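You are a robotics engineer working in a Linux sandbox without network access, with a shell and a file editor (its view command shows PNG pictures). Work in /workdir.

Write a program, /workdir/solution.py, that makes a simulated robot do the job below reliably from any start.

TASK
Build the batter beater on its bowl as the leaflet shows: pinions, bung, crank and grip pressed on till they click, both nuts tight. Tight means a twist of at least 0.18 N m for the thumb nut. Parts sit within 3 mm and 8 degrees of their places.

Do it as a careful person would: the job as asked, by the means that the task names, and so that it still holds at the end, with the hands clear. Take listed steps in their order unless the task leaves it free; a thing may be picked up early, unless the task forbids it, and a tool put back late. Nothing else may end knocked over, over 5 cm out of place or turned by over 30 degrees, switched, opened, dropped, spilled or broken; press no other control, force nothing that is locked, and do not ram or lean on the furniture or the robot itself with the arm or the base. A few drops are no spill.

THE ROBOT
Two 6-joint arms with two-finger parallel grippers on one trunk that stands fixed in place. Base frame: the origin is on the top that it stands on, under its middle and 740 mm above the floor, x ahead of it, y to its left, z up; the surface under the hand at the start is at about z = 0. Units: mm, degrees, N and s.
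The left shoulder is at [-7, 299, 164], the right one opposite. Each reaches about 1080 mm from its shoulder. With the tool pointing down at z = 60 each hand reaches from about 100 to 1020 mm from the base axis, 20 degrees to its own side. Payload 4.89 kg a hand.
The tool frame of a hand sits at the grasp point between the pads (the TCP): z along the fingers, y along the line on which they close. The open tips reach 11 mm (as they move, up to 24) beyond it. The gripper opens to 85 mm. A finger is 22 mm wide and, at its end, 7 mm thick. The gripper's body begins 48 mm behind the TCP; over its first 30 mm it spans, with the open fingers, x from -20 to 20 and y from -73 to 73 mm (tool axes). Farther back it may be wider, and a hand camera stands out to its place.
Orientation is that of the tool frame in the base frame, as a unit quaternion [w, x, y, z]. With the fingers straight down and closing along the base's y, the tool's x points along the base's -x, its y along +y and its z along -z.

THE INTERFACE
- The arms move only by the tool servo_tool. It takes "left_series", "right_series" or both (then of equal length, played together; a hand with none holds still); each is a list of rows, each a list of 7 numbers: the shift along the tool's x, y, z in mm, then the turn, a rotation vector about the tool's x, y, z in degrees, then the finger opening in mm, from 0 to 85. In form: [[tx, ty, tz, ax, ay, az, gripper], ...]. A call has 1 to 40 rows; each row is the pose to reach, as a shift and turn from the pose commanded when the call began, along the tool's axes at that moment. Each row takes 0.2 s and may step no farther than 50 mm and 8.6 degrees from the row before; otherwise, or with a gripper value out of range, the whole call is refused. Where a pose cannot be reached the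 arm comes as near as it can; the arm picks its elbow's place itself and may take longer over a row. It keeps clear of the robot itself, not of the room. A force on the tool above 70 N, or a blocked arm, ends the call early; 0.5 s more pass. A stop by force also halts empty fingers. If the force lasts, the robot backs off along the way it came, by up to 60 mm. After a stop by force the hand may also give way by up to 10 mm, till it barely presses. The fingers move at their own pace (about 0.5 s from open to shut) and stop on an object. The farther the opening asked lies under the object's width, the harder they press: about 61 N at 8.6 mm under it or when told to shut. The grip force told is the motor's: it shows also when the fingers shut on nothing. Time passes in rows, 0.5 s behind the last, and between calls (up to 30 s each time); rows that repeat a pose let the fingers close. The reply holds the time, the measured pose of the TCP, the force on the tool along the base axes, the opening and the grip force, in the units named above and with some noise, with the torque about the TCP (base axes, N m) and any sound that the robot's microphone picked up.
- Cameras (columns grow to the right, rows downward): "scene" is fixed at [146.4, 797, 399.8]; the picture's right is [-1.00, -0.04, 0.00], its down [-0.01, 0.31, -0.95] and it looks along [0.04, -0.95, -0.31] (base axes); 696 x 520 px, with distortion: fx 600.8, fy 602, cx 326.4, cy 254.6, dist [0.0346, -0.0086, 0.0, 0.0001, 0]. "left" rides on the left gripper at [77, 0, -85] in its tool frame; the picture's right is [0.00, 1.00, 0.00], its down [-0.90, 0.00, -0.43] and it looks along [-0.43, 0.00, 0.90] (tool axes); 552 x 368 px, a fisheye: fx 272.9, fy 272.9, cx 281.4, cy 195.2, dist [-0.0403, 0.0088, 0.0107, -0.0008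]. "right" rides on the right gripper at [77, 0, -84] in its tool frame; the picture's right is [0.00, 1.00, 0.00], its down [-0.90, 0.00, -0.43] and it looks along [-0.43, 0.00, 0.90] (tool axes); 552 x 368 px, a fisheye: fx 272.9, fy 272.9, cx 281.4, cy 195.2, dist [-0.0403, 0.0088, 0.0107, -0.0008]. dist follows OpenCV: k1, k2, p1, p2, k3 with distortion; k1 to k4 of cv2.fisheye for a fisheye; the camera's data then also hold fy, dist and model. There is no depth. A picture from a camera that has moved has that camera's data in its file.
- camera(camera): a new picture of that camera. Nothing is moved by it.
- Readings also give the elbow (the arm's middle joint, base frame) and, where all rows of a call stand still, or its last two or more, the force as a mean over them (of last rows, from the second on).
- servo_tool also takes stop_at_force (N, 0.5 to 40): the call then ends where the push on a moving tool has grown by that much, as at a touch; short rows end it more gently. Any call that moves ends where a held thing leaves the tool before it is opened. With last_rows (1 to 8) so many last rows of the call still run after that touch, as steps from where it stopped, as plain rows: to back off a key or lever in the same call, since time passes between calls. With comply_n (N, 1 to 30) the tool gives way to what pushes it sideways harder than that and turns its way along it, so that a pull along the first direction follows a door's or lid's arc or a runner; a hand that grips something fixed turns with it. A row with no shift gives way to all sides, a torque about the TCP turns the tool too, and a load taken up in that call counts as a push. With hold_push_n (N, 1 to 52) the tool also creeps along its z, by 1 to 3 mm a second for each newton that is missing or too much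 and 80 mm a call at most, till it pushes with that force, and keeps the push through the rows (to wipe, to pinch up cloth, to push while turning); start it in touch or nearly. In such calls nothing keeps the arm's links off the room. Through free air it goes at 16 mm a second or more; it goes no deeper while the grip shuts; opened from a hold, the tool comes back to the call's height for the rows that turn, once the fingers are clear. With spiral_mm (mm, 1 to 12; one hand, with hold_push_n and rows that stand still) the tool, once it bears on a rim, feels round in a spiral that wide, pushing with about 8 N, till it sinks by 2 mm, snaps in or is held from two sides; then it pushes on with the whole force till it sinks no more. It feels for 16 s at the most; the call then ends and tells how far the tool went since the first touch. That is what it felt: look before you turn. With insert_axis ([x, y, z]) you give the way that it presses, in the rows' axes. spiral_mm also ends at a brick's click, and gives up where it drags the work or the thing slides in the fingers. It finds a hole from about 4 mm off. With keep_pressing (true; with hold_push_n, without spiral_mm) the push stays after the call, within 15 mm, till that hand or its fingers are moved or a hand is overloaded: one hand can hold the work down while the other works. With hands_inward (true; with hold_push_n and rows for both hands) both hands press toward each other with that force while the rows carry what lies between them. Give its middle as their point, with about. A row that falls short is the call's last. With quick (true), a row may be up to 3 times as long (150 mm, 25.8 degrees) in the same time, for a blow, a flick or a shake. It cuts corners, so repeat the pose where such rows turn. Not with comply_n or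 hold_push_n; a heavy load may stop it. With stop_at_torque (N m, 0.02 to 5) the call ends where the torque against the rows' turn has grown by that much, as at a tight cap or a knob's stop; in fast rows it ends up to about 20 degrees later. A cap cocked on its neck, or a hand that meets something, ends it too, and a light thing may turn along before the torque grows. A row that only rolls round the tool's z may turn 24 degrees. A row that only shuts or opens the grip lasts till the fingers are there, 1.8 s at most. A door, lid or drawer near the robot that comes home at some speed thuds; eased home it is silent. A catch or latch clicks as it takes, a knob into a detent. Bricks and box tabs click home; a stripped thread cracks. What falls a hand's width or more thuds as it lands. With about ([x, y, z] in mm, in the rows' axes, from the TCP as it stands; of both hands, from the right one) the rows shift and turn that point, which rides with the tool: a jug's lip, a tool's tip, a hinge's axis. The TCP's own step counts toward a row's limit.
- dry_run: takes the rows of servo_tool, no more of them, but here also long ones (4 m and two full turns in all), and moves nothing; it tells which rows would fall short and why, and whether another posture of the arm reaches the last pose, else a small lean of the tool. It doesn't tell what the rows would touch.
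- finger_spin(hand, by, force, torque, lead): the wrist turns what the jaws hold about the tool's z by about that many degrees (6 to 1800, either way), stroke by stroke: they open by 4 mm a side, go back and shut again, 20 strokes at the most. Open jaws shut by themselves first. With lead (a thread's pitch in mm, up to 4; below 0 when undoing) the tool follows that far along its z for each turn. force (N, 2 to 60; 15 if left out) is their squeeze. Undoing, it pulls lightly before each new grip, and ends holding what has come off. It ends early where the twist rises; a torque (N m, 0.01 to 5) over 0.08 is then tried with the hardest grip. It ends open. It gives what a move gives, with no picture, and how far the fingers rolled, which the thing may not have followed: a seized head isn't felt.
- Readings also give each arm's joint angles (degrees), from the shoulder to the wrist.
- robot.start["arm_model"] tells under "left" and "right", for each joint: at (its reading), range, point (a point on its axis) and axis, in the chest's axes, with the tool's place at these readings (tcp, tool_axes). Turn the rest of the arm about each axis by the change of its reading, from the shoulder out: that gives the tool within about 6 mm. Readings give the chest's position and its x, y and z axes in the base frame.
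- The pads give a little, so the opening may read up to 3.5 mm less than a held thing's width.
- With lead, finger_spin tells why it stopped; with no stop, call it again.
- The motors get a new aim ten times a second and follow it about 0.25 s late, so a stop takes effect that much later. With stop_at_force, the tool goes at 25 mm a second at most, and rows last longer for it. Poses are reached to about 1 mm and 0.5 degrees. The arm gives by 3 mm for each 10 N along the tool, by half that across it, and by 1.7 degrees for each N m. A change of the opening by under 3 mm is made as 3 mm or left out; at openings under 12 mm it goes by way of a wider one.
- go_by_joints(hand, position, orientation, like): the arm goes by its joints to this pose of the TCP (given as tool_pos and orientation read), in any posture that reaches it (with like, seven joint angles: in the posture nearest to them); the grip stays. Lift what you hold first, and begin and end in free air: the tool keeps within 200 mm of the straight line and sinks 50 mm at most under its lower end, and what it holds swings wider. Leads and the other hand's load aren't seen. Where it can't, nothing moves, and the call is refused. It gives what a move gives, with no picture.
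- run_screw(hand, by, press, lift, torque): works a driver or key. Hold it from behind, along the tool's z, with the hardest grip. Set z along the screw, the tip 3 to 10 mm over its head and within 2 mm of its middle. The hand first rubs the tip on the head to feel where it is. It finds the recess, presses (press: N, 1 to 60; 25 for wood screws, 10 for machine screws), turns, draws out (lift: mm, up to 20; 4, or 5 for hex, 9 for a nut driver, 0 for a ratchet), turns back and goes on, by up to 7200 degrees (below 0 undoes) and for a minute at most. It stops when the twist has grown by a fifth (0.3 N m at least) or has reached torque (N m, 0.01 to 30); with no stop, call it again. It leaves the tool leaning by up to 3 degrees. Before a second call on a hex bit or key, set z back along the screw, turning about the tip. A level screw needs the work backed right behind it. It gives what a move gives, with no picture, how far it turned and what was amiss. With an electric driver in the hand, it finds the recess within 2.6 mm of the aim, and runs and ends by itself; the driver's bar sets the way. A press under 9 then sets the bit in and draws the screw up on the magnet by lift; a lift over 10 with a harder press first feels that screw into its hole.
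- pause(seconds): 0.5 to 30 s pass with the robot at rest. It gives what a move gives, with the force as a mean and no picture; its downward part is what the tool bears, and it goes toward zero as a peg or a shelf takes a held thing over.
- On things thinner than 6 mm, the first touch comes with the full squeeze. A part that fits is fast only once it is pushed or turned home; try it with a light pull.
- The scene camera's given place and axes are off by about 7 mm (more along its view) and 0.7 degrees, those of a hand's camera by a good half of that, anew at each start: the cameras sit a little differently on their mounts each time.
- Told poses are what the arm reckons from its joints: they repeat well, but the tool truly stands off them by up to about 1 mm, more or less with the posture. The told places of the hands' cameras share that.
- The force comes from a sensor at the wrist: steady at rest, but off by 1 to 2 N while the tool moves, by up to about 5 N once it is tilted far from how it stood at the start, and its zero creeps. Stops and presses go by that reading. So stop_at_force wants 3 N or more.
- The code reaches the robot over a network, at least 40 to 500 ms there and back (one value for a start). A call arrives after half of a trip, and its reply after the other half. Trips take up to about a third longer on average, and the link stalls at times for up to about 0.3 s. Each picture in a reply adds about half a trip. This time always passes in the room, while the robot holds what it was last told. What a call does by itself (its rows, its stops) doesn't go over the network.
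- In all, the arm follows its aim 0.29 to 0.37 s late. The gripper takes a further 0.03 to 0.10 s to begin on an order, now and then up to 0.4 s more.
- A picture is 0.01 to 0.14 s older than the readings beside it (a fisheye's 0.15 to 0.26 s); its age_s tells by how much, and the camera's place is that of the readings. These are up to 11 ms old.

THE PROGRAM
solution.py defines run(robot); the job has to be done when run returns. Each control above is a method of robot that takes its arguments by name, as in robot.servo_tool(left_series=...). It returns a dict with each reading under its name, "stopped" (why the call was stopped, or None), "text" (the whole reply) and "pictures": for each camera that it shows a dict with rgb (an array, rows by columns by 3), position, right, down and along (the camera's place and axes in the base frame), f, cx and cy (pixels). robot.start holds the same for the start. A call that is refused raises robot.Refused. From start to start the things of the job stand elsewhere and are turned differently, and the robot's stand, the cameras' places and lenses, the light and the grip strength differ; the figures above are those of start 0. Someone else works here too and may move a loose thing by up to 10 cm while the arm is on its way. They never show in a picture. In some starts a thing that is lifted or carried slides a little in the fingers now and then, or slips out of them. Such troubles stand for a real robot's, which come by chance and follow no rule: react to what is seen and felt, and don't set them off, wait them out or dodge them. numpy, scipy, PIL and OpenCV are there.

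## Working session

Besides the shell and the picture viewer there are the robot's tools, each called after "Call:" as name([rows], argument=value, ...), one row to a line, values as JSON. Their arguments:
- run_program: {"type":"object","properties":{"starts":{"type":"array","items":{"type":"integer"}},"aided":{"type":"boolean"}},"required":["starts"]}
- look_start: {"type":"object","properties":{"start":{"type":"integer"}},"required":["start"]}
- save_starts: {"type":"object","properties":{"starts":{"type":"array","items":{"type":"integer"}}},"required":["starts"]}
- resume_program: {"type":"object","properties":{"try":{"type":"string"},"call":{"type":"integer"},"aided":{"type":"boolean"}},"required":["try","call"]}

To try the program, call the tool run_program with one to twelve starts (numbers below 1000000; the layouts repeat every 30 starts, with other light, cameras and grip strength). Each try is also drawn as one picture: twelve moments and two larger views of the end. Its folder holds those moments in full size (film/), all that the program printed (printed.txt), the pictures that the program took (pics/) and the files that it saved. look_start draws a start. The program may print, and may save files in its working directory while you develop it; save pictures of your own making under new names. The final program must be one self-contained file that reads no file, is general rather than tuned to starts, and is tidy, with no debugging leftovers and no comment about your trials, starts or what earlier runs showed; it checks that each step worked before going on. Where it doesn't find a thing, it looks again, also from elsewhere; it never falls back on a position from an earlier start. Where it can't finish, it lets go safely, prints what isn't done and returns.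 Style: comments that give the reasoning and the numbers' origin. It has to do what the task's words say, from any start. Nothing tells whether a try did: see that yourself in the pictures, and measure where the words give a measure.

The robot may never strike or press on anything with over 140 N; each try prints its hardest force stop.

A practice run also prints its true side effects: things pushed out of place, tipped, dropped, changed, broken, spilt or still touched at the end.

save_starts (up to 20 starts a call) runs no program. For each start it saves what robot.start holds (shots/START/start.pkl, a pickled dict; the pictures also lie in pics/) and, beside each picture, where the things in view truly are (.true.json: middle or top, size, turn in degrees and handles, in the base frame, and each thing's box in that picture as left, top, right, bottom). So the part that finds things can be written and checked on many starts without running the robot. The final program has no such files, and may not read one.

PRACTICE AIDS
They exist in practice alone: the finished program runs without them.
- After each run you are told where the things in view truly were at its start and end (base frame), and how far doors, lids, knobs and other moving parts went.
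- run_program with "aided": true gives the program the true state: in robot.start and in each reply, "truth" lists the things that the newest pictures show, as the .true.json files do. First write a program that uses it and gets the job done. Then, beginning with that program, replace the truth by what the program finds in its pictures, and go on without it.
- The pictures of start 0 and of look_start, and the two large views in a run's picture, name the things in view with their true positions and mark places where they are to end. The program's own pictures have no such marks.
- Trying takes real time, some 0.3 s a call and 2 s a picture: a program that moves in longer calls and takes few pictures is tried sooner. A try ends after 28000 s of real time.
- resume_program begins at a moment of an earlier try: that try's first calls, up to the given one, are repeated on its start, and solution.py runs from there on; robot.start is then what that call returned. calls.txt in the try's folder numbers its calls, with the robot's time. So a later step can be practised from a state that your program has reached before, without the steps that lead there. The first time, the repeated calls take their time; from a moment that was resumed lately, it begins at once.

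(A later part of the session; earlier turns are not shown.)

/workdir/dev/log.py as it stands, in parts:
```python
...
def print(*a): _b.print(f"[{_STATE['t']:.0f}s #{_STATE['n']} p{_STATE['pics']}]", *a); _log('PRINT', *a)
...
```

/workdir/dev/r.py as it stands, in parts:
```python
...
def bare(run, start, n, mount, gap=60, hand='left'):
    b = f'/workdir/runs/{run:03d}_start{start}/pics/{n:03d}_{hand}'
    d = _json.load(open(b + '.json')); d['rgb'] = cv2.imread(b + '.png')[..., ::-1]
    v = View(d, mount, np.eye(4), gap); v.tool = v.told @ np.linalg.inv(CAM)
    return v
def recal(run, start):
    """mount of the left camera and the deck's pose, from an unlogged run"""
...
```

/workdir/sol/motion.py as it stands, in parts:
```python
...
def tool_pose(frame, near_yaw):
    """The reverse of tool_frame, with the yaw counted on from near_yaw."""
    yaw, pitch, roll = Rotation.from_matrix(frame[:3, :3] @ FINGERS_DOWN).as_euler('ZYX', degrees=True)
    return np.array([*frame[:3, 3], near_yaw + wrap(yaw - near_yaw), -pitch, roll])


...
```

```bash
cd /workdir && cat sol/head.py sol/motion.py; cat dev/resume2.py
```

```text
"""Build the batter beater on its bowl, in the leaflet's order.

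Every part is found by laying a model of its edges over the hand cameras' pictures. It is taken from above, seen again
in the jaws, and lowered onto its place by feel. A step counts as done once the part is seen on its seat and, where
that applies, its click is heard or its twist is measured. Units are mm, degrees and N; poses are 4 x 4 matrices.
"""
import contextlib
import itertools
import math
from dataclasses import dataclass, field, replace

import cv2
import numpy as np
from scipy import fft
from scipy.spatial.transform import Rotation


class Trouble(Exception):
    """A step could not be done."""


# ---------------------------------------------------------------- geometry

def rigid(x=0.0, y=0.0, z=0.0, yaw=0.0):
    """4 x 4 pose of an upright thing."""
    c, s = math.cos(math.radians(yaw)), math.sin(math.radians(yaw))
    return np.array([[c, -s, 0, x], [s, c, 0, y], [0, 0, 1, z], [0, 0, 0, 1.0]])


def twist(six):
    """4 x 4 pose from a shift (mm) and a rotation vector (degrees)."""
    pose = np.eye(4)
    pose[:3, :3] = cv2.Rodrigues(np.radians(np.asarray(six[3:], float)))[0]
    pose[:3, 3] = six[:3]
    return pose


def untwist(pose):
    """The reverse of twist."""
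    return np.r_[pose[:3, 3], np.degrees(cv2.Rodrigues(pose[:3, :3])[0].ravel())]


def tipped(tilt):
    """4 x 4 pose of a thing that is tipped about its y axis."""
    return twist([0, 0, 0, 0, tilt, 0])


def apply(pose, points):
    return np.asarray(points, float) @ pose[:3, :3].T + pose[:3, 3]


def yaw_of(pose):
    return math.degrees(math.atan2(pose[1, 0], pose[0, 0]))


def tilt_of(pose):
    """The reverse of tipped, in whole degrees from -179 to 180."""
    return -round(wrap(round(math.degrees(math.atan2(pose[2, 0], pose[2, 2])))))


def wrap(angle, period=360.0):
    """The angle brought to within half a period of zero."""
    return (angle + period / 2) % period - period / 2


def heading(yaw):
    """Level unit vector."""
    return np.array([math.cos(math.radians(yaw)), math.sin(math.radians(yaw))])


def sunflower(index, spacing):
    """Points that cover a disc evenly from its middle outward; no place is farther from one than 1.2 spacings."""
    return spacing * math.sqrt(index) * heading(137.5 * index)


def apart(a, b):
    """Level distance between two poses."""
    return float(np.hypot(*(a[:2, 3] - b[:2, 3])))


def raised(pose, by):
    return rigid(z=by) @ pose


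def upright(pose, z):
    """The pose without its lean, at this height."""
    return rigid(*pose[:2, 3], z, yaw_of(pose))


# ---------------------------------------------------------------- the arms

FINGERS_DOWN = np.diag([-1.0, 1.0, -1.0])
ROUNDING = np.array([0.8, 0.8, 0.8, 0.4, 0.4, 0.4])  # poses are reached to about 1 mm and 0.5 degrees
GIVE = 0.39  # mm that the command runs ahead of the tool for each N of push along it


def tool_frame(pose):
    """4 x 4 frame of [x, y, z, yaw, pitch, roll]; at zero angles the fingers point down, the camera is to -x."""
    frame = np.eye(4)
    frame[:3, :3] = Rotation.from_euler('ZYX', [pose[3], -pose[4], pose[5]], degrees=True).as_matrix() @ FINGERS_DOWN
    frame[:3, 3] = pose[:3]
    return frame


def tool_pose(frame, near_yaw):
    """The reverse of tool_frame, with the yaw counted on from near_yaw."""
    yaw, pitch, roll = Rotation.from_matrix(frame[:3, :3] @ FINGERS_DOWN).as_euler('ZYX', degrees=True)
    return np.array([*frame[:3, 3], near_yaw + wrap(yaw - near_yaw), -pitch, roll])


class Arm:
    """Moves one hand through poses given in the base frame.

    servo_tool's rows count from the commanded pose, which is never told. `aim` stands in for it: it is reckoned on
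    from the rows, and drawn toward the readings.
    """

    def __init__(self, robot, hand):
        self.robot, self.hand = robot, hand
        self.sounds = []
        self.opening = 85.0
        self.read(robot.start, 0.0)
        self.aim = self.pose.copy()

    def read(self, reply, near_yaw):
        w, x, y, z = reply[self.hand + '_orientation']
        self.frame = np.eye(4)
        self.frame[:3, :3] = Rotation.from_quat([x, y, z, w]).as_matrix()
        self.frame[:3, 3] = reply[self.hand + '_tool_pos']
        self.pose = tool_pose(self.frame, near_yaw)
        self.gap = reply[self.hand + '_finger_gap']
        self.force = np.array(reply[self.hand + '_force'])
        self.moment = np.array(reply[self.hand + '_moment'])
        self.stopped = reply['stopped']
        self.short = any('out of reach' in key for key in reply)
        self.leant = any('leant on' in key for key in reply)
        if 'heard' in reply:
            self.sounds.append(reply['heard'])

    def path(self, way, step, turn):
        """Poses, each with its opening, at most step mm and turn degrees apart. A short waypoint keeps the remaining
        values; a bare number is a new opening, made while the hand stands still."""
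        poses, a = [], np.r_[self.aim, self.opening]
        for point in way:
            b = np.r_[a[:6], point] if np.isscalar(point) else np.r_[point, a[len(point):]]
            length, angle = np.linalg.norm(b[:3] - a[:3]), np.linalg.norm(b[3:6] - a[3:6])
            count = max(1, math.ceil(length / step), math.ceil(angle / turn))
            poses += [a + (b - a) * (i + 1) / count for i in range(count)]
            a = b
        return poses

    def rows(self, poses):
        """The argument of servo_tool or dry_run for these poses."""
        back, series = np.linalg.inv(tool_frame(self.aim)), []
        for pose in poses:
            step = back @ tool_frame(pose)
            turn = Rotation.from_matrix(step[:3, :3]).as_rotvec(degrees=True)
            series.append(np.r_[step[:3, 3], turn, np.clip(pose[6], 0, 85)].tolist())
        return {self.hand + '_series': series}

    def reaches(self, *way):
        """Whether the arm can go this way. Only the rows' ends are tried, so the last leg, down, is cut fine."""
        *way, last, goal = self.aim, *way
        poses = self.path([*way, *np.linspace(last, goal, 20)], 80, 30)
        return self.robot.dry_run(**self.rows(poses[-40:]))['text'].startswith('every row')

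    def move(self, *way, opening=None, step=40.0, turn=8.0, rest=0, **options):
        """Go through the waypoints, then rest for so many rows. True if nothing stopped the hand."""
        self.opening = self.opening if opening is None else opening
        poses = self.path(way or [self.aim], step, turn)
        poses += [poses[-1]] * rest
        while poses:
            # One call holds 40 rows, and its rotation vectors have to stay under half a turn.
            count = min(40, next((i for i, pose in enumerate(poses) if abs(pose[3] - self.aim[3]) > 170), 40))
            now, poses = poses[:count], poses[count:]
            reply = self.robot.servo_tool(**self.rows(now), **options)
            self.opening = now[-1][6]
            self.read(reply, (self.aim[3] + now[-1][3]) / 2)
            self.track(now[-1][:6], options)
            if self.stopped or self.short or self.leant:
                return False
        return True

    def push(self):
        """The force with which the tool presses down; a reading is off by up to 3 N, or 6 N if the tool leans far."""
        return self.force[2] if self.force[2] > (3 if abs(self.pose[4]) < 20 else 7) else 0.0

    def track(self, goal, options):
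        """Bring the stand-in for the commanded pose up to date after a call."""
        push = self.push()
        # The arm stops at whole millimetres and half degrees, so an error up to that says little about the command.
        # It is heeded in part after long moves, where it averages out, and not at all in fine ones.
        error, far = self.pose - goal, np.linalg.norm(goal[:3] - self.aim[:3]) > 30
        self.aim = self.pose - np.clip(error, -ROUNDING, ROUNDING) * (0.7 if far else 1)
        if push or 'hold_push_n' in options:
            self.aim[[0, 1, 4, 5]] = goal[[0, 1, 4, 5]]  # a pressing arm bends sideways and springs back
        if push or self.stopped or 'hold_push_n' in options:
            self.aim[2] = self.pose[2] - GIVE * push

    def to_height(self, z, **options):
        return self.move([*self.aim[:2], z], **options)
"""python dev/resume2.py RUN START NDONE < body : like resume.py, for an unlogged run, NDONE parts on the deck"""
import sys, subprocess, textwrap, os
os.chdir('/workdir/dev'); sys.path.insert(0, '.')
run_, start, n = map(int, sys.argv[1:4])
body = sys.stdin.read()
from r import *
m, deck = recal(run_, start)
L = lambda a: f'np.array({a.tolist()})'
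src = f'''

def _resumed(robot):
    job = Job(robot)
    job.left.mount[:] = {L(m)}
    job.work, job.base = {L(deck)}, DECK
    job.built = [(s.shape, rigid(*s.place, s.seat)) for s in ON_DECK[:{n}]]
    job.to_do = ON_DECK[{n}:]
    left, right = job.left, job.right
    for h in (left, right):
        h.read(robot.start, h.yaw); h.aim = h.pose.copy(); h.opening = min(h.gap, 85)
    def show(tag, *names):
        t = robot.camera(camera='scene')['truth']; t = t['things'] if isinstance(t, dict) else t
        _log('SHOW', tag, [(x['name'], x['centre'], x['yaw'], x['tilt']) for x in t if any(n in x['name'] for n in names)])
    job.find_work(left)
{textwrap.indent(body, '    ')}

def run(robot):
    try: _resumed(_Spy(robot))
    except Exception: _log(_tb.format_exc()); _b.print(_tb.format_exc()[-600:])
'''
open('/workdir/dev/x.py', 'w').write(src)
subprocess.run(['/workdir/mk.sh', 'dev/x.py'], cwd='/workdir')
```

```bash
cd /workdir && ls runs/074_start112 | head; ls runs/074_start112/pics | wc -l; grep -v dry_run runs/074_start112/calls.txt | awk 'NR>540 && NR<720' | cut -c1-140; cat p.sh; cat dev/r.py
```

```text
calls.txt
film
film.png
pics
printed.txt
solution.py
660
632 1295.9 s servo_tool
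633 1297.4 s servo_tool
635 1301.0 s servo_tool
636 1301.3 s camera
637 1305.9 s servo_tool
638 1306.2 s camera
639 1308.0 s servo_tool
640 1310.7 s servo_tool
641 1310.9 s camera
642 1313.0 s servo_tool
643 1313.2 s camera
644 1315.0 s servo_tool
645 1315.3 s camera
648 1324.6 s servo_tool
649 1324.9 s camera
650 1329.5 s servo_tool
651 1329.8 s camera
652 1331.8 s servo_tool
653 1334.7 s servo_tool
654 1339.4 s servo_tool
655 1340.5 s servo_tool
656 1341.5 s servo_tool
657 1345.0 s servo_tool
658 1346.7 s servo_tool
659 1348.2 s servo_tool
661 1352.7 s servo_tool
662 1353.0 s camera
664 1357.9 s servo_tool
665 1358.2 s camera
721 1379.1 s servo_tool
722 1379.3 s camera
723 1384.0 s servo_tool
724 1384.2 s camera
725 1386.3 s servo_tool
726 1389.2 s servo_tool
727 1391.3 s servo_tool
728 1392.3 s servo_tool
729 1393.4 s servo_tool
730 1396.9 s servo_tool
731 1398.5 s servo_tool
732 1400.0 s servo_tool
734 1404.6 s servo_tool
735 1404.8 s camera
737 1409.8 s servo_tool
738 1410.0 s camera
794 1430.4 s servo_tool
795 1430.6 s camera
796 1435.3 s servo_tool
797 1435.5 s camera
798 1437.6 s servo_tool
799 1440.5 s servo_tool
800 1442.6 s servo_tool
801 1443.7 s servo_tool
802 1447.3 s servo_tool
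803 1448.9 s servo_tool
804 1450.4 s servo_tool
806 1455.0 s servo_tool
807 1455.2 s camera
809 1460.1 s servo_tool
810 1460.4 s camera
866 1481.6 s servo_tool
867 1481.9 s camera
868 1486.5 s servo_tool
869 1486.8 s camera
870 1488.9 s servo_tool
871 1491.8 s servo_tool
872 1493.8 s servo_tool
873 1494.9 s servo_tool
874 1496.0 s servo_tool
875 1499.6 s servo_tool
876 1501.2 s servo_tool
877 1502.7 s servo_tool
879 1507.3 s servo_tool
880 1507.5 s camera
882 1512.5 s servo_tool
883 1512.7 s camera
939 1533.4 s servo_tool
940 1533.7 s camera
941 1538.3 s servo_tool
942 1538.6 s camera
943 1540.7 s servo_tool
944 1543.5 s servo_tool
945 1545.6 s servo_tool
946 1546.7 s servo_tool
947 1547.8 s servo_tool
948 1551.3 s servo_tool
949 1552.8 s servo_tool
950 1554.5 s servo_tool
952 1559.0 s servo_tool
953 1559.3 s camera
955 1564.2 s servo_tool
956 1564.5 s camera
1012 1585.9 s servo_tool
1013 1586.2 s camera
1014 1590.8 s servo_tool
1015 1591.1 s camera
1016 1593.2 s servo_tool
1017 1596.0 s servo_tool
1018 1598.3 s servo_tool
1019 1599.4 s servo_tool
1020 1600.5 s servo_tool
1021 1604.0 s servo_tool
1022 1605.7 s servo_tool
1023 1607.3 s servo_tool
1025 1611.9 s servo_tool
1026 1612.2 s camera
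1028 1617.1 s servo_tool
1029 1617.3 s camera
1085 1637.8 s servo_tool
1086 1638.1 s camera
1087 1642.8 s servo_tool
1088 1643.0 s camera
1089 1645.1 s servo_tool
1090 1648.0 s servo_tool
1091 1650.1 s servo_tool
1092 1651.1 s servo_tool
1093 1654.7 s servo_tool
1094 1656.3 s servo_tool
1095 1658.0 s servo_tool
1097 1662.6 s servo_tool
1098 1662.9 s camera
1100 1667.8 s servo_tool
1101 1668.0 s camera
1157 1688.8 s servo_tool
1158 1689.1 s camera
1159 1693.7 s servo_tool
1160 1694.0 s camera
1161 1696.2 s servo_tool
1162 1699.1 s servo_tool
1163 1701.2 s servo_tool
1164 1702.3 s servo_tool
1165 1703.4 s servo_tool
1166 1707.0 s servo_tool
1167 1708.7 s servo_tool
1168 1710.2 s servo_tool
1170 1714.7 s servo_tool
1171 1715.0 s camera
1173 1719.9 s servo_tool
1174 1720.2 s camera
1230 1740.6 s servo_tool
1231 1740.9 s camera
1232 1745.5 s servo_tool
1233 1745.8 s camera
1234 1747.9 s servo_tool
1235 1750.8 s servo_tool
1236 1752.8 s servo_tool
1237 1753.9 s servo_tool
1238 1757.5 s servo_tool
1239 1759.2 s servo_tool
1240 1760.6 s servo_tool
1242 1765.2 s servo_tool
1243 1765.5 s camera
1245 1770.4 s servo_tool
1246 1770.7 s camera
1302 1791.4 s servo_tool
1303 1791.6 s camera
1304 1796.3 s servo_tool
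1305 1796.5 s camera
1306 1798.6 s servo_tool
1307 1801.5 s servo_tool
1308 1803.6 s servo_tool
1309 1804.7 s servo_tool
1310 1805.8 s servo_tool
1311 1809.3 s servo_tool
1312 1811.0 s servo_tool
1313 1812.4 s servo_tool
1315 1817.0 s servo_tool
1316 1817.3 s camera
1318 1822.2 s servo_tool
1319 1822.5 s camera
1375 1843.5 s servo_tool
1376 1843.8 s camera
1377 1848.4 s servo_tool
1378 1848.7 s camera
1379 1850.8 s servo_tool
1380 1853.7 s servo_tool
1381 1855.7 s servo_tool
1382 1856.8 s servo_tool
1383 1860.3 s servo_tool
#!/bin/bash
# run a python snippet from stdin with the dev helpers loaded
cd /workdir/dev && (echo "from r import *"; cat) > /workdir/dev/_s.py && python _s.py
"""views of a logged run"""
from t import *
import t as _t
exec(open('/workdir/sol/task.py').read(), _t._m.__dict__)
globals().update({k: v for k, v in _t._m.__dict__.items() if not k.startswith('__')})
SH = {s.name: s for s in (BOWL, WHISK, DECK, BUSH, BUNG, WASHER, GEAR, PINION, POST, BRIDGE, NUT, CRANK, GRIP)}
def rv(run, start, n):
    d = pic(run, start, n); v = view(d, d['mount']); v.d = d
    v.load = (SH[d['load']], v.tool @ d['held']) if d['load'] else None
    v.built = [(SH[k], p) for k, p in d['built']]; v.work = d['work']
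    v.model = joined(DECK, v.built) if d['base'] == 'deck' else BOWL
    return v
def tip(v, half=45, size=380, items=(), label=None, gamma=0.8, dz=24):
    return overlay(v, list(items), centre=v.project(apply(v.tool, [0, 0, dz])), half=half, size=size, label=label, gamma=gamma)
def mk(v):
    j=Job.__new__(Job); j.base=DECK if v.d['base']=='deck' else BOWL; j.work=v.work; j.built=v.built
    h=Hand.__new__(Hand); h.frame=v.tool; h.pose=tool_pose(v.tool,-135); h.load=None
    if v.load:
        h.load=next(s for s in ON_BOWL+ON_DECK if s.shape is v.load[0]); h.held=v.d['held']
    return j,h
import json as _json
def raw(run, start, n, hand, like, gap):
    """a picture of a run without log; like = a logged view of the same start and hand (for the mount)"""
    b = f'/workdir/runs/{run:03d}_start{start}/pics/{n:03d}_{hand}'
    d = _json.load(open(b + '.json')); d['rgb'] = cv2.imread(b + '.png')[..., ::-1]
    v = View(d, like.mount, np.eye(4), gap); v.tool = v.told @ np.linalg.inv(like.told) @ like.tool
    return v

CAM = np.eye(4); CAM[:3,:3] = np.array([[0,1,0],[-0.9026,0,-0.4305],[-0.4305,0,0.9026]]).T; CAM[:3,3] = [77,0,-85]
def bare(run, start, n, mount, gap=60, hand='left'):
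    b = f'/workdir/runs/{run:03d}_start{start}/pics/{n:03d}_{hand}'
    d = _json.load(open(b + '.json')); d['rgb'] = cv2.imread(b + '.png')[..., ::-1]
    v = View(d, mount, np.eye(4), gap); v.tool = v.told @ np.linalg.inv(CAM)
    return v
def recal(run, start):
    """mount of the left camera and the deck's pose, from an unlogged run"""
    import glob
    ns = sorted(int(f.split('/')[-1][:3]) for f in glob.glob(f'/workdir/runs/{run:03d}_start{start}/pics/*_left.png'))[1:8]
    mount = np.eye(4); v = bare(run, start, ns[0], mount); h = DECK_HEIGHT + DECK.bottom
    deck = upright(find(DECK, [v], h + np.arange(-12, 13, 6), around(rigid(170, -15), 160), count=1)[0][1], DECK_HEIGHT)
    views = []
    for n in ns[1:]:
        views.append(bare(run, start, n, mount))
        for _ in range(2): deck = fit(DECK, deck, views, (5, 5, 0, 0, 0, 5), 12, mount_slack=(4, 4, 6, 0.6, 0.6, 0.6))
    return mount, deck
```

```bash
cd /workdir && cat sol/shapes.py sol/vision.py
```

```text
# ---------------------------------------------------------------- shapes of the parts

def circle(x, y, r):
    """Points and directions round a circle, about 1.5 mm apart."""
    a = np.linspace(0, 2 * np.pi, int(np.clip(4 * r, 16, 120)), endpoint=False)
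    return np.stack([x + r * np.cos(a), y + r * np.sin(a)], 1), np.stack([-np.sin(a), np.cos(a)], 1)


def strokes(pairs, spacing=1.5):
    """Points and directions along straight lines, given by their ends."""
    points, directions = [], []
    for a, b in np.asarray(pairs, float):
        length = np.linalg.norm(b - a)
        count = max(1, round(length / spacing))
        points += [a + (b - a) * (i + 0.5) / count for i in range(count)]
        directions += [(b - a) / length] * count
    return np.array(points), np.array(directions)


def oblong(half_length, r):
    """The lines round a bar along x with half-round ends."""
    ends = [circle(x, 0, r) for x in (half_length, -half_length)]
    ends = [tuple(part[np.abs(points[:, 0]) > half_length] for part in (points, along)) for points, along in ends]
    return ends + [strokes([[(-half_length, y), (half_length, y)] for y in (r, -r)])]


def teeth(count, first, root, tip, root_width, tip_width):
    """Outline of a gear whose teeth taper straight from root to tip; one points at the angle `first`."""
    corners = np.array([[root, -root_width / 2], [tip, -tip_width / 2], [tip, tip_width / 2], [root, root_width / 2]])
    ring = np.vstack([corners @ rigid(yaw=first + 360 * i / count)[:2, :2].T for i in range(count)])
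    return strokes(list(zip(ring, np.roll(ring, -1, 0))))


def ridges(count, first, r, height):
    """Upright lines along the tips of such teeth."""
    return strokes([[(*(r * heading(first + 360 * i / count)), z) for z in (0, height)] for i in range(count)])


def cage(first):
    """A whisk's six wires, the first of them at this angle round the z axis."""
    profile = [(5.5, 66), (13.7, 53), (20.3, 43), (22.5, 34), (20.4, 26), (12.3, 19.3), (4, 18.2)]  # radius, height
    wires = [[(*(r * heading(angle)), z) for r, z in profile] for angle in range(first, 360, 60)]
    return strokes([pair for wire in wires for pair in zip(wire, wire[1:])], 4)


WIRE = 0.8  # radius of the whisks' wires


@dataclass(eq=False)
class Shape:
    """A rigid thing in its own frame: upright drums and bores (x, y, radius, bottom, top), and other level edges."""
    name: str
    drums: list
    bores: list = field(default_factory=list)
    lines: list = field(default_factory=list)  # ((points, directions), height)
    cores: list = field(default_factory=list)  # drums that fill the other outlines: they hide, but show no edge
    period: float = 0.0  # degrees after which it looks the same again; 0 if it is round
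    faces: tuple = ()  # heights of the level edges by which it is searched for; its top, if none are given
    colour: tuple = ((-180, 180), (0, 1), (0, 1))  # ranges of hue (degrees), saturation and brightness
    least: float = 0.5  # likeness from which it counts as seen
    falls: tuple = ()  # how else it can lie: the tilts about its y axis at which its centre of mass rests low
    wires: tuple = (np.zeros((0, 3)),) * 2  # points and directions along wires
    lying: dict = field(default_factory=dict)  # for such a tilt, the shape to look for, if that is another

    def __post_init__(self):
        rims = [(circle(x, y, r), z) for x, y, r, *ends in self.drums + self.bores for z in ends] + self.lines
        self.points = np.vstack([np.c_[p, np.full(len(p), z)] for (p, _), z in rims])
        self.directions = np.vstack([np.c_[d, np.zeros(len(d))] for (_, d), _ in rims])
        self.solids = np.array(self.drums + self.cores, float)
        self.bottom, self.top = self.solids[:, 3].min(), max(self.solids[:, 4].max(), self.points[:, 2].max())
        self.radius = float(np.hypot(self.points[:, 0], self.points[:, 1]).max())
        self.faces = self.faces or (self.top,)
        self.tall = self.top > 40

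    def lowest(self, pose):
        """The height of its lowest point in this pose."""
        return apply(pose, [*self.points, *self.wires[0], (0, 0, self.bottom)])[:, 2].min()

    def stance(self, tilt):
        """Its pose on the ground at z = 0, tipped by so much."""
        return rigid(z=-self.lowest(tipped(tilt))) @ tipped(tilt)

    def centred(self, pose):
        """The pose, shifted level till the shape's middle is on the z axis."""
        return rigid(*-self.middle(pose)[:2]) @ pose

    def middle(self, pose):
        return apply(pose, (self.points.min(0) + self.points.max(0)) / 2)

    def edges(self, eye):
        """Points and directions of the edges that show from `eye`, with the flanks of the drums."""
        middles, along = self.wires
        aside = np.cross(along, eye - middles)
        aside *= WIRE / np.linalg.norm(aside, axis=1, keepdims=True)
        points, directions = [self.points, middles + aside, middles - aside], [self.directions, along, along]
        for x, y, r, low, high in self.drums:
            away = math.hypot(eye[0] - x, eye[1] - y)
            heights = np.arange(low + 1.5, high - 1, 2.0)
            if away > 2 * r and len(heights):
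                toward, aside = math.atan2(eye[1] - y, eye[0] - x), math.acos(r / away)
                for a in (toward - aside, toward + aside):
                    points.append([(x + r * math.cos(a), y + r * math.sin(a), z) for z in heights])
                    directions.append([(0, 0, 1)] * len(heights))
        points, directions = np.vstack(points), np.vstack(directions)
        shown = ~self.hides(points, eye, -0.15)
        return points[shown], directions[shown]

    def hides(self, points, eye, margin):
        """Which of the points lie behind this shape, grown by margin, for the eye (all in its frame)."""
        start, axes = points[:, :2] @ [1, 1j], self.solids[:, :2] @ [1, 1j]
        level, rise = complex(*eye[:2]) - start + 1e-9, eye[2] - points[:, 2] + 1e-9
        along = (axes - start[:, None]) / level[:, None]  # real part: where on its way to the eye a ray passes an axis
        ray, solid = np.nonzero(np.abs(along.imag) < (self.solids[:, 2] + margin) / np.abs(level)[:, None])
        _, _, radius, low, high = self.solids[solid].T
        first, last = np.sort(np.clip((np.stack([low + 0.02, high - 0.02]) - points[ray, 2]) / rise[ray], 0, 1), 0)
        passes = along[ray, solid]
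        hit = (last > first) & (np.abs((np.clip(passes.real, first, last) - passes) * level[ray]) < radius + margin)
        ray, low, high = ray[hit], low[hit], high[hit]
        ends, blocked = start[ray] + np.stack([first[hit], last[hit]]) * level[ray], np.ones(len(ray), bool)
        for x, y, r, bottom, top in self.bores:
            blocked &= (high <= bottom) | (low >= top) | (np.abs(ends - complex(x, y)).max(0) >= r - margin)
        return np.bincount(ray[blocked], minlength=len(points)) > 0


def round_part(name, steps, bore=None, **more):
    """A turned part from its (radius, bottom, top) steps."""
    bores = [(0, 0, bore, min(s[1] for s in steps), max(s[2] for s in steps))] if bore else []
    return Shape(name, [(0, 0, *step) for step in steps], bores, **more)


def joined(base, parts):
    """One shape from base and the (shape, pose) parts on it. Teeth only hide, since a gear may have turned."""
    drums, bores, lines, cores = list(base.drums), list(base.bores), list(base.lines), list(base.cores)
    for shape, pose in parts:
        for own, new in ((shape.drums, drums), (shape.bores, bores), (shape.cores, cores)):
            new += [(*apply(pose, [x, y, 0])[:2], r, low + pose[2, 3], high + pose[2, 3]) for x, y, r, low, high in own]
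        if shape in (GEAR, PINION):
            cores.append((*pose[:2, 3], np.abs(shape.points[:, :2]).max(), pose[2, 3], pose[2, 3] + shape.faces[0]))
        else:
            turn = pose[:2, :2].T
            lines += [((points @ turn + pose[:2, 3], directions @ turn), z + pose[2, 3])
                      for (points, directions), z in shape.lines]
    return replace(base, drums=drums, bores=bores, lines=lines, cores=cores)


# Wide enough for a colour cast, the hand's shadow and some glare; they only tell apart parts of like outline.
TEAL, YELLOW = ((140, 215), (0.15, 1), (0, 1)), ((32, 70), (0.3, 1), (0, 1))
RED, ORANGE, BROWN = ((-30, 12), (0.2, 1), (0, 1)), ((12, 34), (0.45, 1), (0, 1)), ((12, 36), (0.25, 1), (0, 1))
METAL, BLACK = ((-180, 180), (0, 0.4), (0.2, 1)), ((-180, 180), (0, 0.45), (0, 0.65))

SOCKETS = [(0, 34), (0, -34)]  # the whisks' axes, in the bowl and the deck
STUDS = [(46, 0), (-46, 0)]  # the deck's threaded studs
FILLER = (-40, -33)  # the deck's hole for the bung
CRANK_PIN = (0, -48.3)  # the crank's pin for the grip
BOARD = 10.0  # top of the two boards that the kit lies on

# Sizes in mm, measured on the parts. Each frame is turned as the leaflet's view from above shows the part; its
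# origin is under the part's axis, but the deck's is on its top face.
BOWL = Shape('bowl', [(x, y, 7.5, 6, 20) for x, y in SOCKETS], [(x, y, 3.3, 6, 20) for x, y in SOCKETS],
             lines=[(circle(0, 0, 70.5), 88), (circle(0, 0, 67.6), 88)], cores=[(0, 0, 1, 0, 6)],
             period=180, faces=(88,), least=0.4)
WHISK = round_part('whisk', [(6.4, 66, 80), (3.9, 80, 97.5), (2.9, 97.5, 107.8)], lines=[(circle(0, 0, 4.3), 19)],
                   cores=[(0, 0, 2.5, 0, 18)], faces=(19, 66, 80, 97.5, 107.8), colour=BLACK, least=0.4,
                   falls=(105, 107))
# A fallen whisk rests on two of its wires or on one, so it is known where they all are; its foot shows, too.
WHISK.lying = {tilt: replace(WHISK, drums=WHISK.drums + [(0, 0, 2.9, 0, 16.5)], wires=cage(first))
               for tilt, first in ((105, 30), (107, 0))}
WHISK_HUB = round_part('whisk hub', [(4.3, 18.5, 19)])  # where the wires meet: it stays put when the whisk leans
# In the deck's frame, and only its top face, since its flanks mirror.
WHISK_TIP = Shape('whisk tip', [], lines=[(circle(0, 0, 2.6), 18.8)], cores=[(0, 0, 2.6, 17.8, 18.8)])
DECK = Shape('deck', [(0, 0, 73, -5.3, 0), (0, 0, 6, 0, 21)] + [(x, y, 3, 0, 43) for x, y in STUDS],
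             lines=[(circle(x, y, 8), 0) for x, y in SOCKETS] + [(circle(*FILLER, 9), 0)],
             cores=[(0, 0, 1, -13.3, -5.3)], period=360, faces=(0,), colour=TEAL)
BUSH = round_part('bush', [(7, 0, 5.7), (9.8, 5.7, 14.1)], 4.8, colour=YELLOW, falls=(64, 90, 180))
BUNG = round_part('bung', [(8.3, 0, 7.6), (12, 7.6, 16.5)], lines=[(circle(0, 0, 10.45), 18.3)],
                  cores=[(0, 0, 10.45, 16.5, 18.3)], colour=ORANGE, falls=(64, 90, 180))
WASHER = round_part('washer', [(10.8, 0, 9.2)], 6.7, colour=METAL, falls=(90,))
GEAR = Shape('drive gear', [(0, 0, 10, 10, 16.5), (0, 0, 6, 16.5, 43), (0, 0, 4.75, 43, 56)],
             lines=[(teeth(18, 90, 18.8, 24, 4.2, 1.6), 10)], cores=[(0, 0, 21, 0, 10)], period=20, faces=(10,),
             colour=METAL, least=0.33, falls=(113,))
# Seen edge on, the outline of its teeth would match any straight line.
GEAR.lying = {113: replace(GEAR, lines=[], bores=[(0, 0, 6.3, 0, 9)], cores=[(0, 0, 22, 0, 10)])}
PINION = Shape('pinion', [], [(0, 0, 3.25, 0, 10.2)], lines=[(teeth(10, 0, 9.25, 13.6, 2.1, 1), 10.2)],
               cores=[(0, 0, 11, 0, 10.2)], period=36, colour=YELLOW, least=0.28, falls=(90, -90))
# On its side it may stop at any turn; two, each seen from either face, come near enough. Its ridges show like wires.
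PINION.lying = {tilt: replace(PINION, lines=[(teeth(10, turn, 9.25, 13.6, 2.1, 1), z) for z in (0, 10.2)],
                              wires=ridges(10, turn, 13, 10.2), cores=[(0, 0, 9.2, 0, 10.2)])
                for tilt, turn in ((90, 4.5), (-90, 13.5))}
POST = round_part('post', [(7.9, 0, 27.3)], 3.6, colour=BLACK, falls=(90,))
BRIDGE = Shape('bridge', [], [(x, y, 3.3, 0, 9) for x, y in STUDS] + [(0, 0, 6.2, 0, 9)],
               lines=[(line, z) for z in (0, 9) for line in oblong(46, 13)],
               cores=[(x, 0, 13, 0, 9) for x in np.linspace(-46, 46, 24)], period=180, colour=TEAL)
NUT = round_part('thumb nut', [(8, 0, 5), (12.65, 5, 14)], 3.3, colour=RED, falls=(47, 90, 180))
CRANK = Shape('crank', [(0, 0, 9.8, 0, 14), (*CRANK_PIN, 9, 0, 9), (*CRANK_PIN, 2.8, 9, 23.8)], [(0, 0, 4.8, 0, 14)],
              lines=[(strokes([[(x, -9), (x, -41)] for x in (6.75, -6.75)]), z) for z in (2, 9)],
              cores=[(0, y, 6.75, 2, 9) for y in np.linspace(-14, -42, 10)], period=360, faces=(9, 14), colour=BLACK,
              falls=(90, -90))
GRIP = Shape('grip', [(0, 0, 9.7, 0, 15.4)], lines=[(circle(0, 0, r), z) for r, z in ((11.6, 29), (7, 33.3))],
             cores=[(0, 0, *step) for step in ((9.5, 15.4, 19), (10.2, 19, 23), (11.2, 23, 29), (7, 29, 33.3))],
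             faces=(0, 29), colour=BROWN, least=0.4, falls=(86,))
STAND = round_part('whisk stand', [(10, 0, 14)])
BRACKET = Shape('bracket', [(x, 0, 29, 93, 103) for x in range(-45, 46, 15)])  # of the robot's mast, in the base frame


# ---------------------------------------------------------------- seeing

FINGER_TIP = 24.0  # how far the tips reach beyond the TCP when they are no more than 25 mm apart


def faint(colours):
    """Slope (levels per pixel) under which an edge counts for little: that of the boards' grain, 4 % of the light."""
    return 0.04 * (colours.mean(-1) + 30)


def tip_reach(gap):
    """The tips draw back on an arc as they open, to 11 mm at 85 mm."""
    return float(np.interp(gap, [25, 38, 45, 60, 85], [FINGER_TIP, 22.2, 21.2, 18.5, 11]))


class View:
    """A picture of a hand's fisheye camera. `mount` is shared by all its pictures: true pose = told pose @ mount."""

    def __init__(self, picture, mount, tool, gap):
        self.picture, self.mount, self.tool, self.gap = picture, mount, tool, gap
        self.rgb = cv2.GaussianBlur(picture['rgb'].astype(np.float32), (0, 0), 0.6)
        u, _, v = np.linalg.svd(np.stack([picture[axis] for axis in ('right', 'down', 'along')], 1))
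        self.told = np.eye(4)
        self.told[:3, :3], self.told[:3, 3] = u @ v, picture['position']

    @property
    def frame(self):
        return self.told @ self.mount

    def project(self, points, frame=None):
        """Pixels of points in the base frame, by the model of cv2.fisheye."""
        frame = self.frame if frame is None else frame
        x, y, z = np.moveaxis((points - frame[:3, 3]) @ frame[:3, :3], -1, 0)
        off_axis = np.hypot(x, y)
        angle = np.arctan2(off_axis, z)
        scale = angle * np.polyval([*self.picture['dist'][::-1], 1], angle ** 2) / np.maximum(off_axis, 1e-9)
        return np.stack([self.picture['cx'] + self.picture['f'] * x * scale,
                         self.picture['cy'] + self.picture['fy'] * y * scale], -1)

    def sample(self, pixels):
        """Colours at an array of rows by columns by (u, v)."""
        return cv2.remap(self.rgb, pixels.astype(np.float32), None, cv2.INTER_CUBIC, borderMode=cv2.BORDER_REPLICATE)

    def shows(self, points):
        """Which points are inside the picture's bright circle and not behind the gripper."""
< truncated lines 252-282 >
...n reach (pixels) lies, and a weight for it."""
        steps = np.arange(-reach - 1, reach + 1.01, 0.5)
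        line = pixels[:, None] + steps[:, None] * normals[:, None]
        aside = (normals[:, ::-1] * [1, -1])[:, None]
        profile = sum(self.sample(line + k * aside) for k in (-0.8, 0, 0.8)) / 3
        slope, steps = np.linalg.norm(profile[:, 2:] - profile[:, :-2], axis=2), steps[1:-1]
        before, middle, after = slope[:, :-2], slope[:, 1:-1], slope[:, 2:]
        merit = ((middle >= before) & (middle >= after)) * np.sqrt(middle) * np.exp(-(steps[1:-1] / reach) ** 2)
        best = np.arange(len(pixels)), merit.argmax(1)
        between = 0.5 * (before[best] - after[best]) / np.minimum(before[best] - 2 * middle[best] + after[best], -1e-6)
        weight = (merit[best] > 0) * middle[best] ** 2 / (middle[best] ** 2 + (1.5 * faint(profile.mean(1))) ** 2)
        return steps[1:-1][best[1]] + 0.5 * np.clip(between, -1, 1), weight

    def agreement(self, pixels, normals):
        """Per edge point: near 1 where the picture has an edge that runs the same way, about 0 by chance."""
        aside = normals[:, ::-1] * [1, -1]
        cross = pixels[:, None] + 0.5 * np.stack([normals, -normals, aside, -aside], 1)
        a, b, c, d = np.moveaxis(self.sample(cross), 1, 0)
        across, along = ((a - b) ** 2).sum(1), ((c - d) ** 2).sum(1)
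        return (across - along) / (across + along + faint((a + b) / 2) ** 2)


def likeness(shape, pose, views, others=()):
    """Mean agreement of the shape's edges with the pictures; a handful of points alone can't make it high."""
    total, count = 0.0, 10
    for view in views:
        _, pixels, normals = view.edges(shape, pose, others)
        if len(pixels):
            total, count = total + view.agreement(pixels, normals).sum(), count + len(pixels)
    return total / count


def likeliest(shape, poses, views, others=()):
    return max(poses, key=lambda pose: likeness(shape, pose, views, others))


def least_likeness(shape, pose, views, others=()):
    """The likeness of those edges that run the way in which it is least. A board's side matches only one way."""
    ways = np.array([heading(angle) for angle in range(0, 180, 15)])
    total, count = 0.0, 10
    for view in views:
        _, pixels, normals = view.edges(shape, pose, others)
        if len(pixels):
            weights = (normals @ ways.T) ** 4
            total, count = total + view.agreement(pixels, normals) @ weights, count + weights.sum(0)
    return np.min(total / count)


def fit(shape, pose, views, slack, reach=2.5, others=(), about=None, mount_slack=(0,) * 6):
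    """The pose at which the shape's edges lie best on those in the pictures.

    slack is the error to expect in the given pose (mm along the axes of the frame `about`, by default its own, then
    degrees about them; 0 holds a value), reach the error in pixels. With mount_slack, the error to expect in the
    camera's told place, its mount is fitted too, and changed in place.
    """
    about = pose if about is None else about
    within = np.linalg.inv(about) @ pose
    prior = np.array([*slack, *mount_slack], float)
    free = np.flatnonzero(prior)
    values = np.r_[np.zeros(6), untwist(views[0].mount)]
    for window in [w for w in (12, 8, 5, 3.5) if w <= reach] + [min(reach, 2.5), 1.5, 1.5, 1.0]:
        found = []
        for view in views:
            local, pixels, normals = view.edges(shape, about @ twist(values[:6]) @ within, others)
            if len(pixels):
                offsets, weights = view.nearest_edges(pixels, normals, window)
                found.append((view, local, pixels + offsets[:, None] * normals, normals, weights))
        if not found:
            break

        def misses(v):
            place, mount = about @ twist(v[:6]) @ within, twist(v[6:])
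            return np.concatenate([((view.project(apply(place, local), view.told @ mount) - seen) * normals).sum(1)
                                   for view, local, seen, normals, _ in found])

        miss = misses(values)
        slopes = np.stack([(misses(values + 0.01 * np.eye(12)[i]) - miss) / 0.01 for i in free], 1)
        strength, step = np.concatenate([item[4] for item in found]), np.zeros(len(free))
        for _ in range(5):
            # Cauchy weights shut out edges of other things; a pixel's error is taken as 0.5, as neighbours err alike.
            weight = strength / (1 + ((miss + slopes @ step) / (0.3 * window)) ** 2) / 0.5 ** 2
            step = -np.linalg.solve(slopes.T @ (weight[:, None] * slopes) + np.diag(prior[free] ** -2),
                                    slopes.T @ (weight * miss) + values[free] / prior[free] ** 2)
        values[free] += step
        if any(mount_slack):
            views[0].mount[:] = twist(values[6:])
    return about @ twist(values[:6]) @ within


def level_edges(views, z, xs, ys):
    """The edges of the level plane at z as complex numbers of twice their angle, so that dark on light and light
    on dark add up. Only what truly lies at this height falls on the same place in pictures from different sides."""
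    plane = np.stack([*np.meshgrid(xs, ys), np.full((len(ys), len(xs)), z)], -1)
    total, count = 0, 0
    for view in views:
        flat, shown = view.sample(view.project(plane)), view.shows(plane)
        dy, dx = np.gradient(flat, axis=(0, 1))
        xx, yy, xy = (dx * dx).sum(2), (dy * dy).sum(2), (dx * dy).sum(2)
        total, count = total + shown * (xx - yy + 2j * xy) / (xx + yy + faint(flat) ** 2), count + shown
    return (total / np.maximum(count, 1)).astype(np.complex64)


def turns(shape):
    """Yaws through the shape's period, so close that its farthest point moves by 3 mm (172 = 3 mm x 180 / pi)."""
    return np.linspace(0, shape.period, max(1, round(shape.period * shape.radius / 172)), endpoint=False)


def stencil(cells, directions, size):
    """Spectrum of a pattern of edges, whose places and directions are complex numbers."""
    pattern = np.zeros(size, np.complex64)
    np.add.at(pattern, (np.rint(cells.imag).astype(int), np.rint(cells.real).astype(int)), (1j * directions) ** 2)
    return fft.fft2(pattern).conj()


def best_matches(spectrum_at, yaws, area, pad, count):
    """(match, x, y, yaw) at the peaks within the area (x0, x1, y0, y1). spectrum_at(xs, ys, size) gives a function
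    of the yaw, which gives the spectrum of the match on that grid."""
    xs, ys = (np.arange(math.floor(low) - pad, high + pad) for low, high in (area[:2], area[2:]))
    size = [fft.next_fast_len(len(v)) for v in (ys, xs)]
    spectrum, best, best_yaw = spectrum_at(xs, ys, size), np.full(size, -np.inf), np.zeros(size)
    for yaw in yaws:
        match = fft.ifft2(spectrum(yaw)).real
        best_yaw[match > best] = yaw
        best = np.maximum(best, match)
    best, peaks = best[pad:len(ys) - pad, pad:len(xs) - pad].copy(), []
    for _ in range(count):
        row, column = np.unravel_index(best.argmax(), best.shape)
        if best[row, column] > 0:
            peaks.append((best[row, column], xs[pad + column], ys[pad + row], best_yaw[pad + row, pad + column]))
        cv2.circle(best, (int(column), int(row)), 3, 0.0, -1)
    return peaks


def candidates(shape, views, z, area, count):
    """Upright poses at height z where the edges of the shape's faces match best."""
    points, directions = shape.points[:, :2] @ [1, 1j], shape.directions[:, :2] @ [1, 1j]

    def spectrum_at(xs, ys, size):
        faces = [(shape.points[:, 2] == face, fft.fft2(level_edges(views, z + face, xs, ys), size))
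                 for face in shape.faces]
        return lambda yaw: sum(seen * stencil(*complex(*heading(yaw)) * np.array([points[on], directions[on]]), size)
                               for on, seen in faces)

    peaks = best_matches(spectrum_at, turns(shape), area, math.ceil(shape.radius) + 2, count)
    return [rigid(x, y, z, yaw) for _, x, y, yaw in peaks]


def cast(eye, points, z):
    """Where the points fall on the level plane at z, seen from the eye; as complex numbers."""
    return (eye + (points - eye) * (z - eye[2]) / (points[:, 2:] - eye[2]))[:, :2] @ [1, 1j]


def fallen_candidates(shape, view, stance, area, count):
    """Where the shape's outline in this stance, turned any way, matches best. The outline changes with the side that
    it is seen from, so the area is searched in tiles of 60 mm."""
    middle = apply(stance, shape.points).mean(0)
    stance, eye, peaks = rigid(*-middle[:2]) @ stance, view.frame[:3, 3], []
    span = np.linalg.norm(apply(stance, shape.points) - [0, 0, middle[2]], axis=1).max()
    yaws = np.linspace(0, 360, 1 if tilt_of(stance) == 180 else max(18, round(1.5 * span)), endpoint=False)
    for x, y in itertools.product(np.arange(area[0] + 30, area[1] + 29, 60), np.arange(area[2] + 30, area[3] + 29, 60)):
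        def outline(yaw, size):
            pose = rigid(x, y, 0, yaw) @ stance
            local, directions = shape.edges(apply(np.linalg.inv(pose), eye))
            cells, ahead = (cast(eye, apply(pose, points), middle[2]) for points in (local, local + directions))
            return stencil(cells - complex(x, y), ahead - cells, size) / (np.abs(ahead - cells) ** 2).sum()

        def spectrum_at(xs, ys, size):
            seen = fft.fft2(level_edges([view], middle[2], xs, ys), size)
            return lambda yaw: seen * outline(yaw, size)

        peaks += best_matches(spectrum_at, yaws, around(rigid(x, y), 30), math.ceil(1.5 * span) + 2, 3)
    return [rigid(x, y, 0, yaw) @ stance for _, x, y, yaw in sorted(peaks, reverse=True)[:count]]


def has_colour(shape, pose, views):
    """Whether the shape's broad faces have its colour in one of the pictures (in another they may glare)."""
    broad = shape.solids[shape.solids[:, 2] > 0.7 * shape.solids[:, 2].max()]
    points = apply(pose, [(x + 0.75 * r * c, y + 0.75 * r * s, top) for x, y, r, _, top in broad
                          for c, s in map(heading, range(0, 360, 30))])
    (hue_low, hue_high), *ranges = shape.colour
    for view in views:
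        colours = view.sample(view.project(points)[None])[0][view.shows(points)]
        if len(colours):
            hue, *rest = cv2.cvtColor(np.clip(np.median(colours, 0)[None, None] / 255, 0, 1), cv2.COLOR_RGB2HSV)[0, 0]
            if (hue - hue_low) % 360 <= hue_high - hue_low and all(a <= v <= b for v, (a, b) in zip(rest, ranges)):
                return True
    return False


def distinct(shape, views, poses, others, least):
    """(likeness, pose) of the poses that are like enough and of the right colour; the best first, each place once."""
    found = sorted(((likeness(shape, pose, views, others), pose) for pose in poses), key=lambda item: -item[0])
    found = [(score, pose) for score, pose in found if score > least and has_colour(shape, pose, views)]
    return [(score, pose) for i, (score, pose) in enumerate(found)
            if all(overlap(shape, pose, shape, better) < 0 for _, better in found[:i])]


def find(shape, views, heights, area, others=(), count=8, least=None):
    """Wherever the shape is seen upright with its bottom at one of the heights."""
    poses = []
    for z in heights:
        for pose in candidates(shape, views, z - shape.bottom, area, count):
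            if shape.period and shape.radius > 70:  # a rim alone doesn't tell the turn
                pose = likeliest(shape, (pose @ rigid(yaw=yaw) for yaw in turns(shape)), views, others)
            poses.append(fit(shape, pose, views, (1.5, 1.5, 0, 0, 0, 3 * bool(shape.period)), 3.5, others))
    return distinct(shape, views, poses, others, least or shape.least)


def fit_leaning(pose, views, pivot, slack, others=()):
    """A whisk leans by up to 5 degrees in its hole. The upright pose has to be about right at the pivot's height."""
    leans = (twist([0, 0, pivot, *sunflower(i, 0.5), 0]) @ rigid(z=-pivot) for i in range(100))
    pose = likeliest(WHISK, (pose @ lean for lean in leans), views, others)
    return fit(WHISK, pose, views, (slack, slack, slack, 1, 1, 0), 3.5, others, pose @ rigid(z=pivot))


def fit_fallen(shape, pose, views, reach, others):
    """Fit a part that keeps its stance on the ground."""
    return fit(shape, pose, views, (2, 2, 0, 0, 0, 6), reach, others, about=rigid(*shape.middle(pose)))


def fit_propped(shape, pose, views, others=()):
    """A fallen whisk is so long that one end often lies on a board and the other beside it, at a slope of its own."""
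    tip = pose @ rigid(z=shape.top)
    starts = [tip @ tipped(more) @ rigid(z=-shape.top) for more in (-8, -4, 0, 4, 8)]
    poses = [fit(shape, p, views, (2, 2, 3, 0, 2, 5), 3.5, others, tip @ tipped(-tilt_of(pose))) for p in starts]
    return likeliest(shape, poses, views, others)


def find_fallen(shape, views, heights, area, others=(), count=16):
    """Wherever the shape is seen on its side or its head, on one of the heights."""
    found = []
    for tilt in shape.falls:
        model = shape.lying.get(tilt, shape)
        poses = [fit_fallen(model, pose, views, 3.5, others) for z, view in itertools.product(heights, views)
                 for pose in fallen_candidates(model, view, rigid(z=z) @ shape.stance(tilt), area, count)]
        if shape is WHISK:
            roughly = distinct(model, views, poses, others, 0.18)[:4]
            poses = [fit_propped(model, pose, views, others) for _, pose in roughly]
        poses = [pose for pose in poses if least_likeness(model, pose, views, others) > 0.15]
        # Rims that are seen edge on show poorly, so the likeness is lower than that of a standing part.
        found += distinct(model, views, poses, others, min(0.3, 0.9 * shape.least))
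    return sorted(found, key=lambda item: -item[0])


def foot_or_head(shape, pose, views):
    """The pose of a part with a collar that seems to stand upright: from above, its outline is the same on its head.
    There the head's likeness is well over the given share of the foot's, and on its foot well under."""
    share = {BUSH: 0.9, BUNG: 0.8, NUT: 0.68}[shape]
    starts = (likeliest(shape, (rigid(*sunflower(i, 0.5)) @ start for i in range(40)), views)
              for start in (pose, pose @ shape.stance(180)))
    foot, head = (fit(shape, start, views, (1, 1, 0, 0, 0, 0)) for start in starts)
    return head if likeness(shape, head, views) > share * likeness(shape, foot, views) else foot


def overlap(shape, pose, other, place):
    """Above zero if two parts are too near for both to be there. Side by side, their drums' axes are 14 mm apart."""
    own, others = (apply(p, np.c_[s.solids[:, :2], s.solids[:, 3:].mean(1)])[:, :2]
                   for s, p in ((shape, pose), (other, place)))
    return 12 - np.linalg.norm(own[:, None] - others, axis=2).min()


def around(pose, reach):
    """The square area that reaches so far to each side of the pose."""
    x, y = pose[:2, 3]
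    return x - reach, x + reach, y - reach, y + reach
```

```bash
cd /workdir && awk '/camera/{n++; print n, $0}' runs/074_start112/calls.txt | sed -n '175,215p' | tr '\n' ';'; echo; sed -n '600,666p' runs/074_start112/calls.txt | tr '\n' ';'; ls runs/074_start112/pics | sed -n '1,12p;340,350p'
```

```text
175 1088 1643.0 s camera;176 1098 1662.9 s camera;177 1101 1668.0 s camera;178 1158 1689.1 s camera;179 1160 1694.0 s camera;180 1171 1715.0 s camera;181 1174 1720.2 s camera;182 1231 1740.9 s camera;183 1233 1745.8 s camera;184 1243 1765.5 s camera;185 1246 1770.7 s camera;186 1303 1791.6 s camera;187 1305 1796.5 s camera;188 1316 1817.3 s camera;189 1319 1822.5 s camera;190 1376 1843.8 s camera;191 1378 1848.7 s camera;192 1388 1868.3 s camera;193 1391 1873.5 s camera;194 1448 1895.0 s camera;195 1450 1899.9 s camera;196 1461 1920.6 s camera;197 1464 1925.8 s camera;198 1521 1946.5 s camera;199 1523 1951.4 s camera;200 1534 1972.3 s camera;201 1537 1977.5 s camera;202 1594 1998.8 s camera;203 1596 2003.7 s camera;204 1606 2023.5 s camera;205 1609 2028.7 s camera;206 1666 2050.5 s camera;207 1668 2055.4 s camera;208 1679 2076.2 s camera;209 1682 2081.3 s camera;210 1739 2102.4 s camera;211 1741 2107.3 s camera;212 1751 2127.2 s camera;213 1754 2132.3 s camera;214 1811 2154.2 s camera;215 1813 2159.1 s camera;
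600 1203.2 s servo_tool;601 1207.7 s servo_tool;602 1210.3 s servo_tool;603 1214.8 s servo_tool;604 1217.5 s servo_tool;605 1221.9 s servo_tool;606 1224.6 s servo_tool;607 1229.0 s servo_tool;608 1232.1 s servo_tool;609 1236.5 s servo_tool;610 1239.2 s servo_tool;611 1243.6 s servo_tool;612 1246.3 s servo_tool;613 1250.7 s servo_tool;614 1253.4 s servo_tool;615 1257.7 s servo_tool;616 1260.3 s servo_tool;617 1264.8 s servo_tool;618 1269.8 s servo_tool;619 1271.5 s servo_tool;620 1274.9 s servo_tool;621 1276.9 s servo_tool;622 1278.8 s servo_tool;623 1280.5 s servo_tool;624 1282.2 s servo_tool;625 1283.8 s servo_tool;626 1285.5 s servo_tool;627 1287.2 s servo_tool;628 1288.9 s servo_tool;629 1290.5 s servo_tool;630 1292.2 s servo_tool;631 1294.5 s servo_tool;632 1295.9 s servo_tool;633 1297.4 s servo_tool;634 1297.8 s dry_run;635 1301.0 s servo_tool;636 1301.3 s camera;637 1305.9 s servo_tool;638 1306.2 s camera;639 1308.0 s servo_tool;640 1310.7 s servo_tool;641 1310.9 s camera;642 1313.0 s servo_tool;643 1313.2 s camera;644 1315.0 s servo_tool;645 1315.3 s camera;646 1320.5 s dry_run;647 1320.7 s dry_run;648 1324.6 s servo_tool;649 1324.9 s camera;650 1329.5 s servo_tool;651 1329.8 s camera;652 1331.8 s servo_tool;653 1334.7 s servo_tool;654 1339.4 s servo_tool;655 1340.5 s servo_tool;656 1341.5 s servo_tool;657 1345.0 s servo_tool;658 1346.7 s servo_tool;659 1348.2 s servo_tool;660 1348.5 s dry_run;661 1352.7 s servo_tool;662 1353.0 s camera;663 1353.4 s dry_run;664 1357.9 s servo_tool;665 1358.2 s camera;666 1358.6 s dry_run;000_left.json
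000_left.png
000_right.json
000_right.png
000_scene.json
000_scene.png
008_right.json
008_right.png
011_right.json
011_right.png
013_right.json
013_right.png
2755_left.png
275_left.json
275_left.png
2766_left.json
2766_left.png
2769_left.json
2769_left.png
2826_left.json
2826_left.png
2828_left.json
2828_left.png
```

```bash
cd /workdir && ./p.sh <<'E'
m, deck = recal(74,112)
ims=[]
for n in (636,638,641,643,649,651,662,665,722,724,735,738):
    v=bare(74,112,n,m,35)
    print(n, tool_pose(v.tool,-135).round(1))
    im=v.picture['rgb'].copy(); im=np.ascontiguousarray(im)
    cv2.putText(im,str(n),(5,25),0,0.8,(255,255,0),2)
    ims.append(im)
cv2.imwrite('/tmp/a.png', np.vstack([np.hstack(ims[i:i+3]) for i in range(0,12,3)])[...,::-1])
E
```

```text
Traceback (most recent call last):
  File "/workdir/dev/_s.py", line 2, in <module>
    m, deck = recal(74,112)
              ~~~~~^^^^^^^^
  File "/workdir/dev/r.py", line 39, in recal
    mount = np.eye(4); v = bare(run, start, ns[0], mount); h = DECK_HEIGHT + DECK.bottom
                           ~~~~^^^^^^^^^^^^^^^^^^^^^^^^^^
  File "/workdir/dev/r.py", line 32, in bare
    d = _json.load(open(b + '.json')); d['rgb'] = cv2.imread(b + '.png')[..., ::-1]
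                   ~~~~^^^^^^^^^^^^^
FileNotFoundError: [Errno 2] No such file or directory: '/workdir/runs/074_start112/pics/101_left.json'
```

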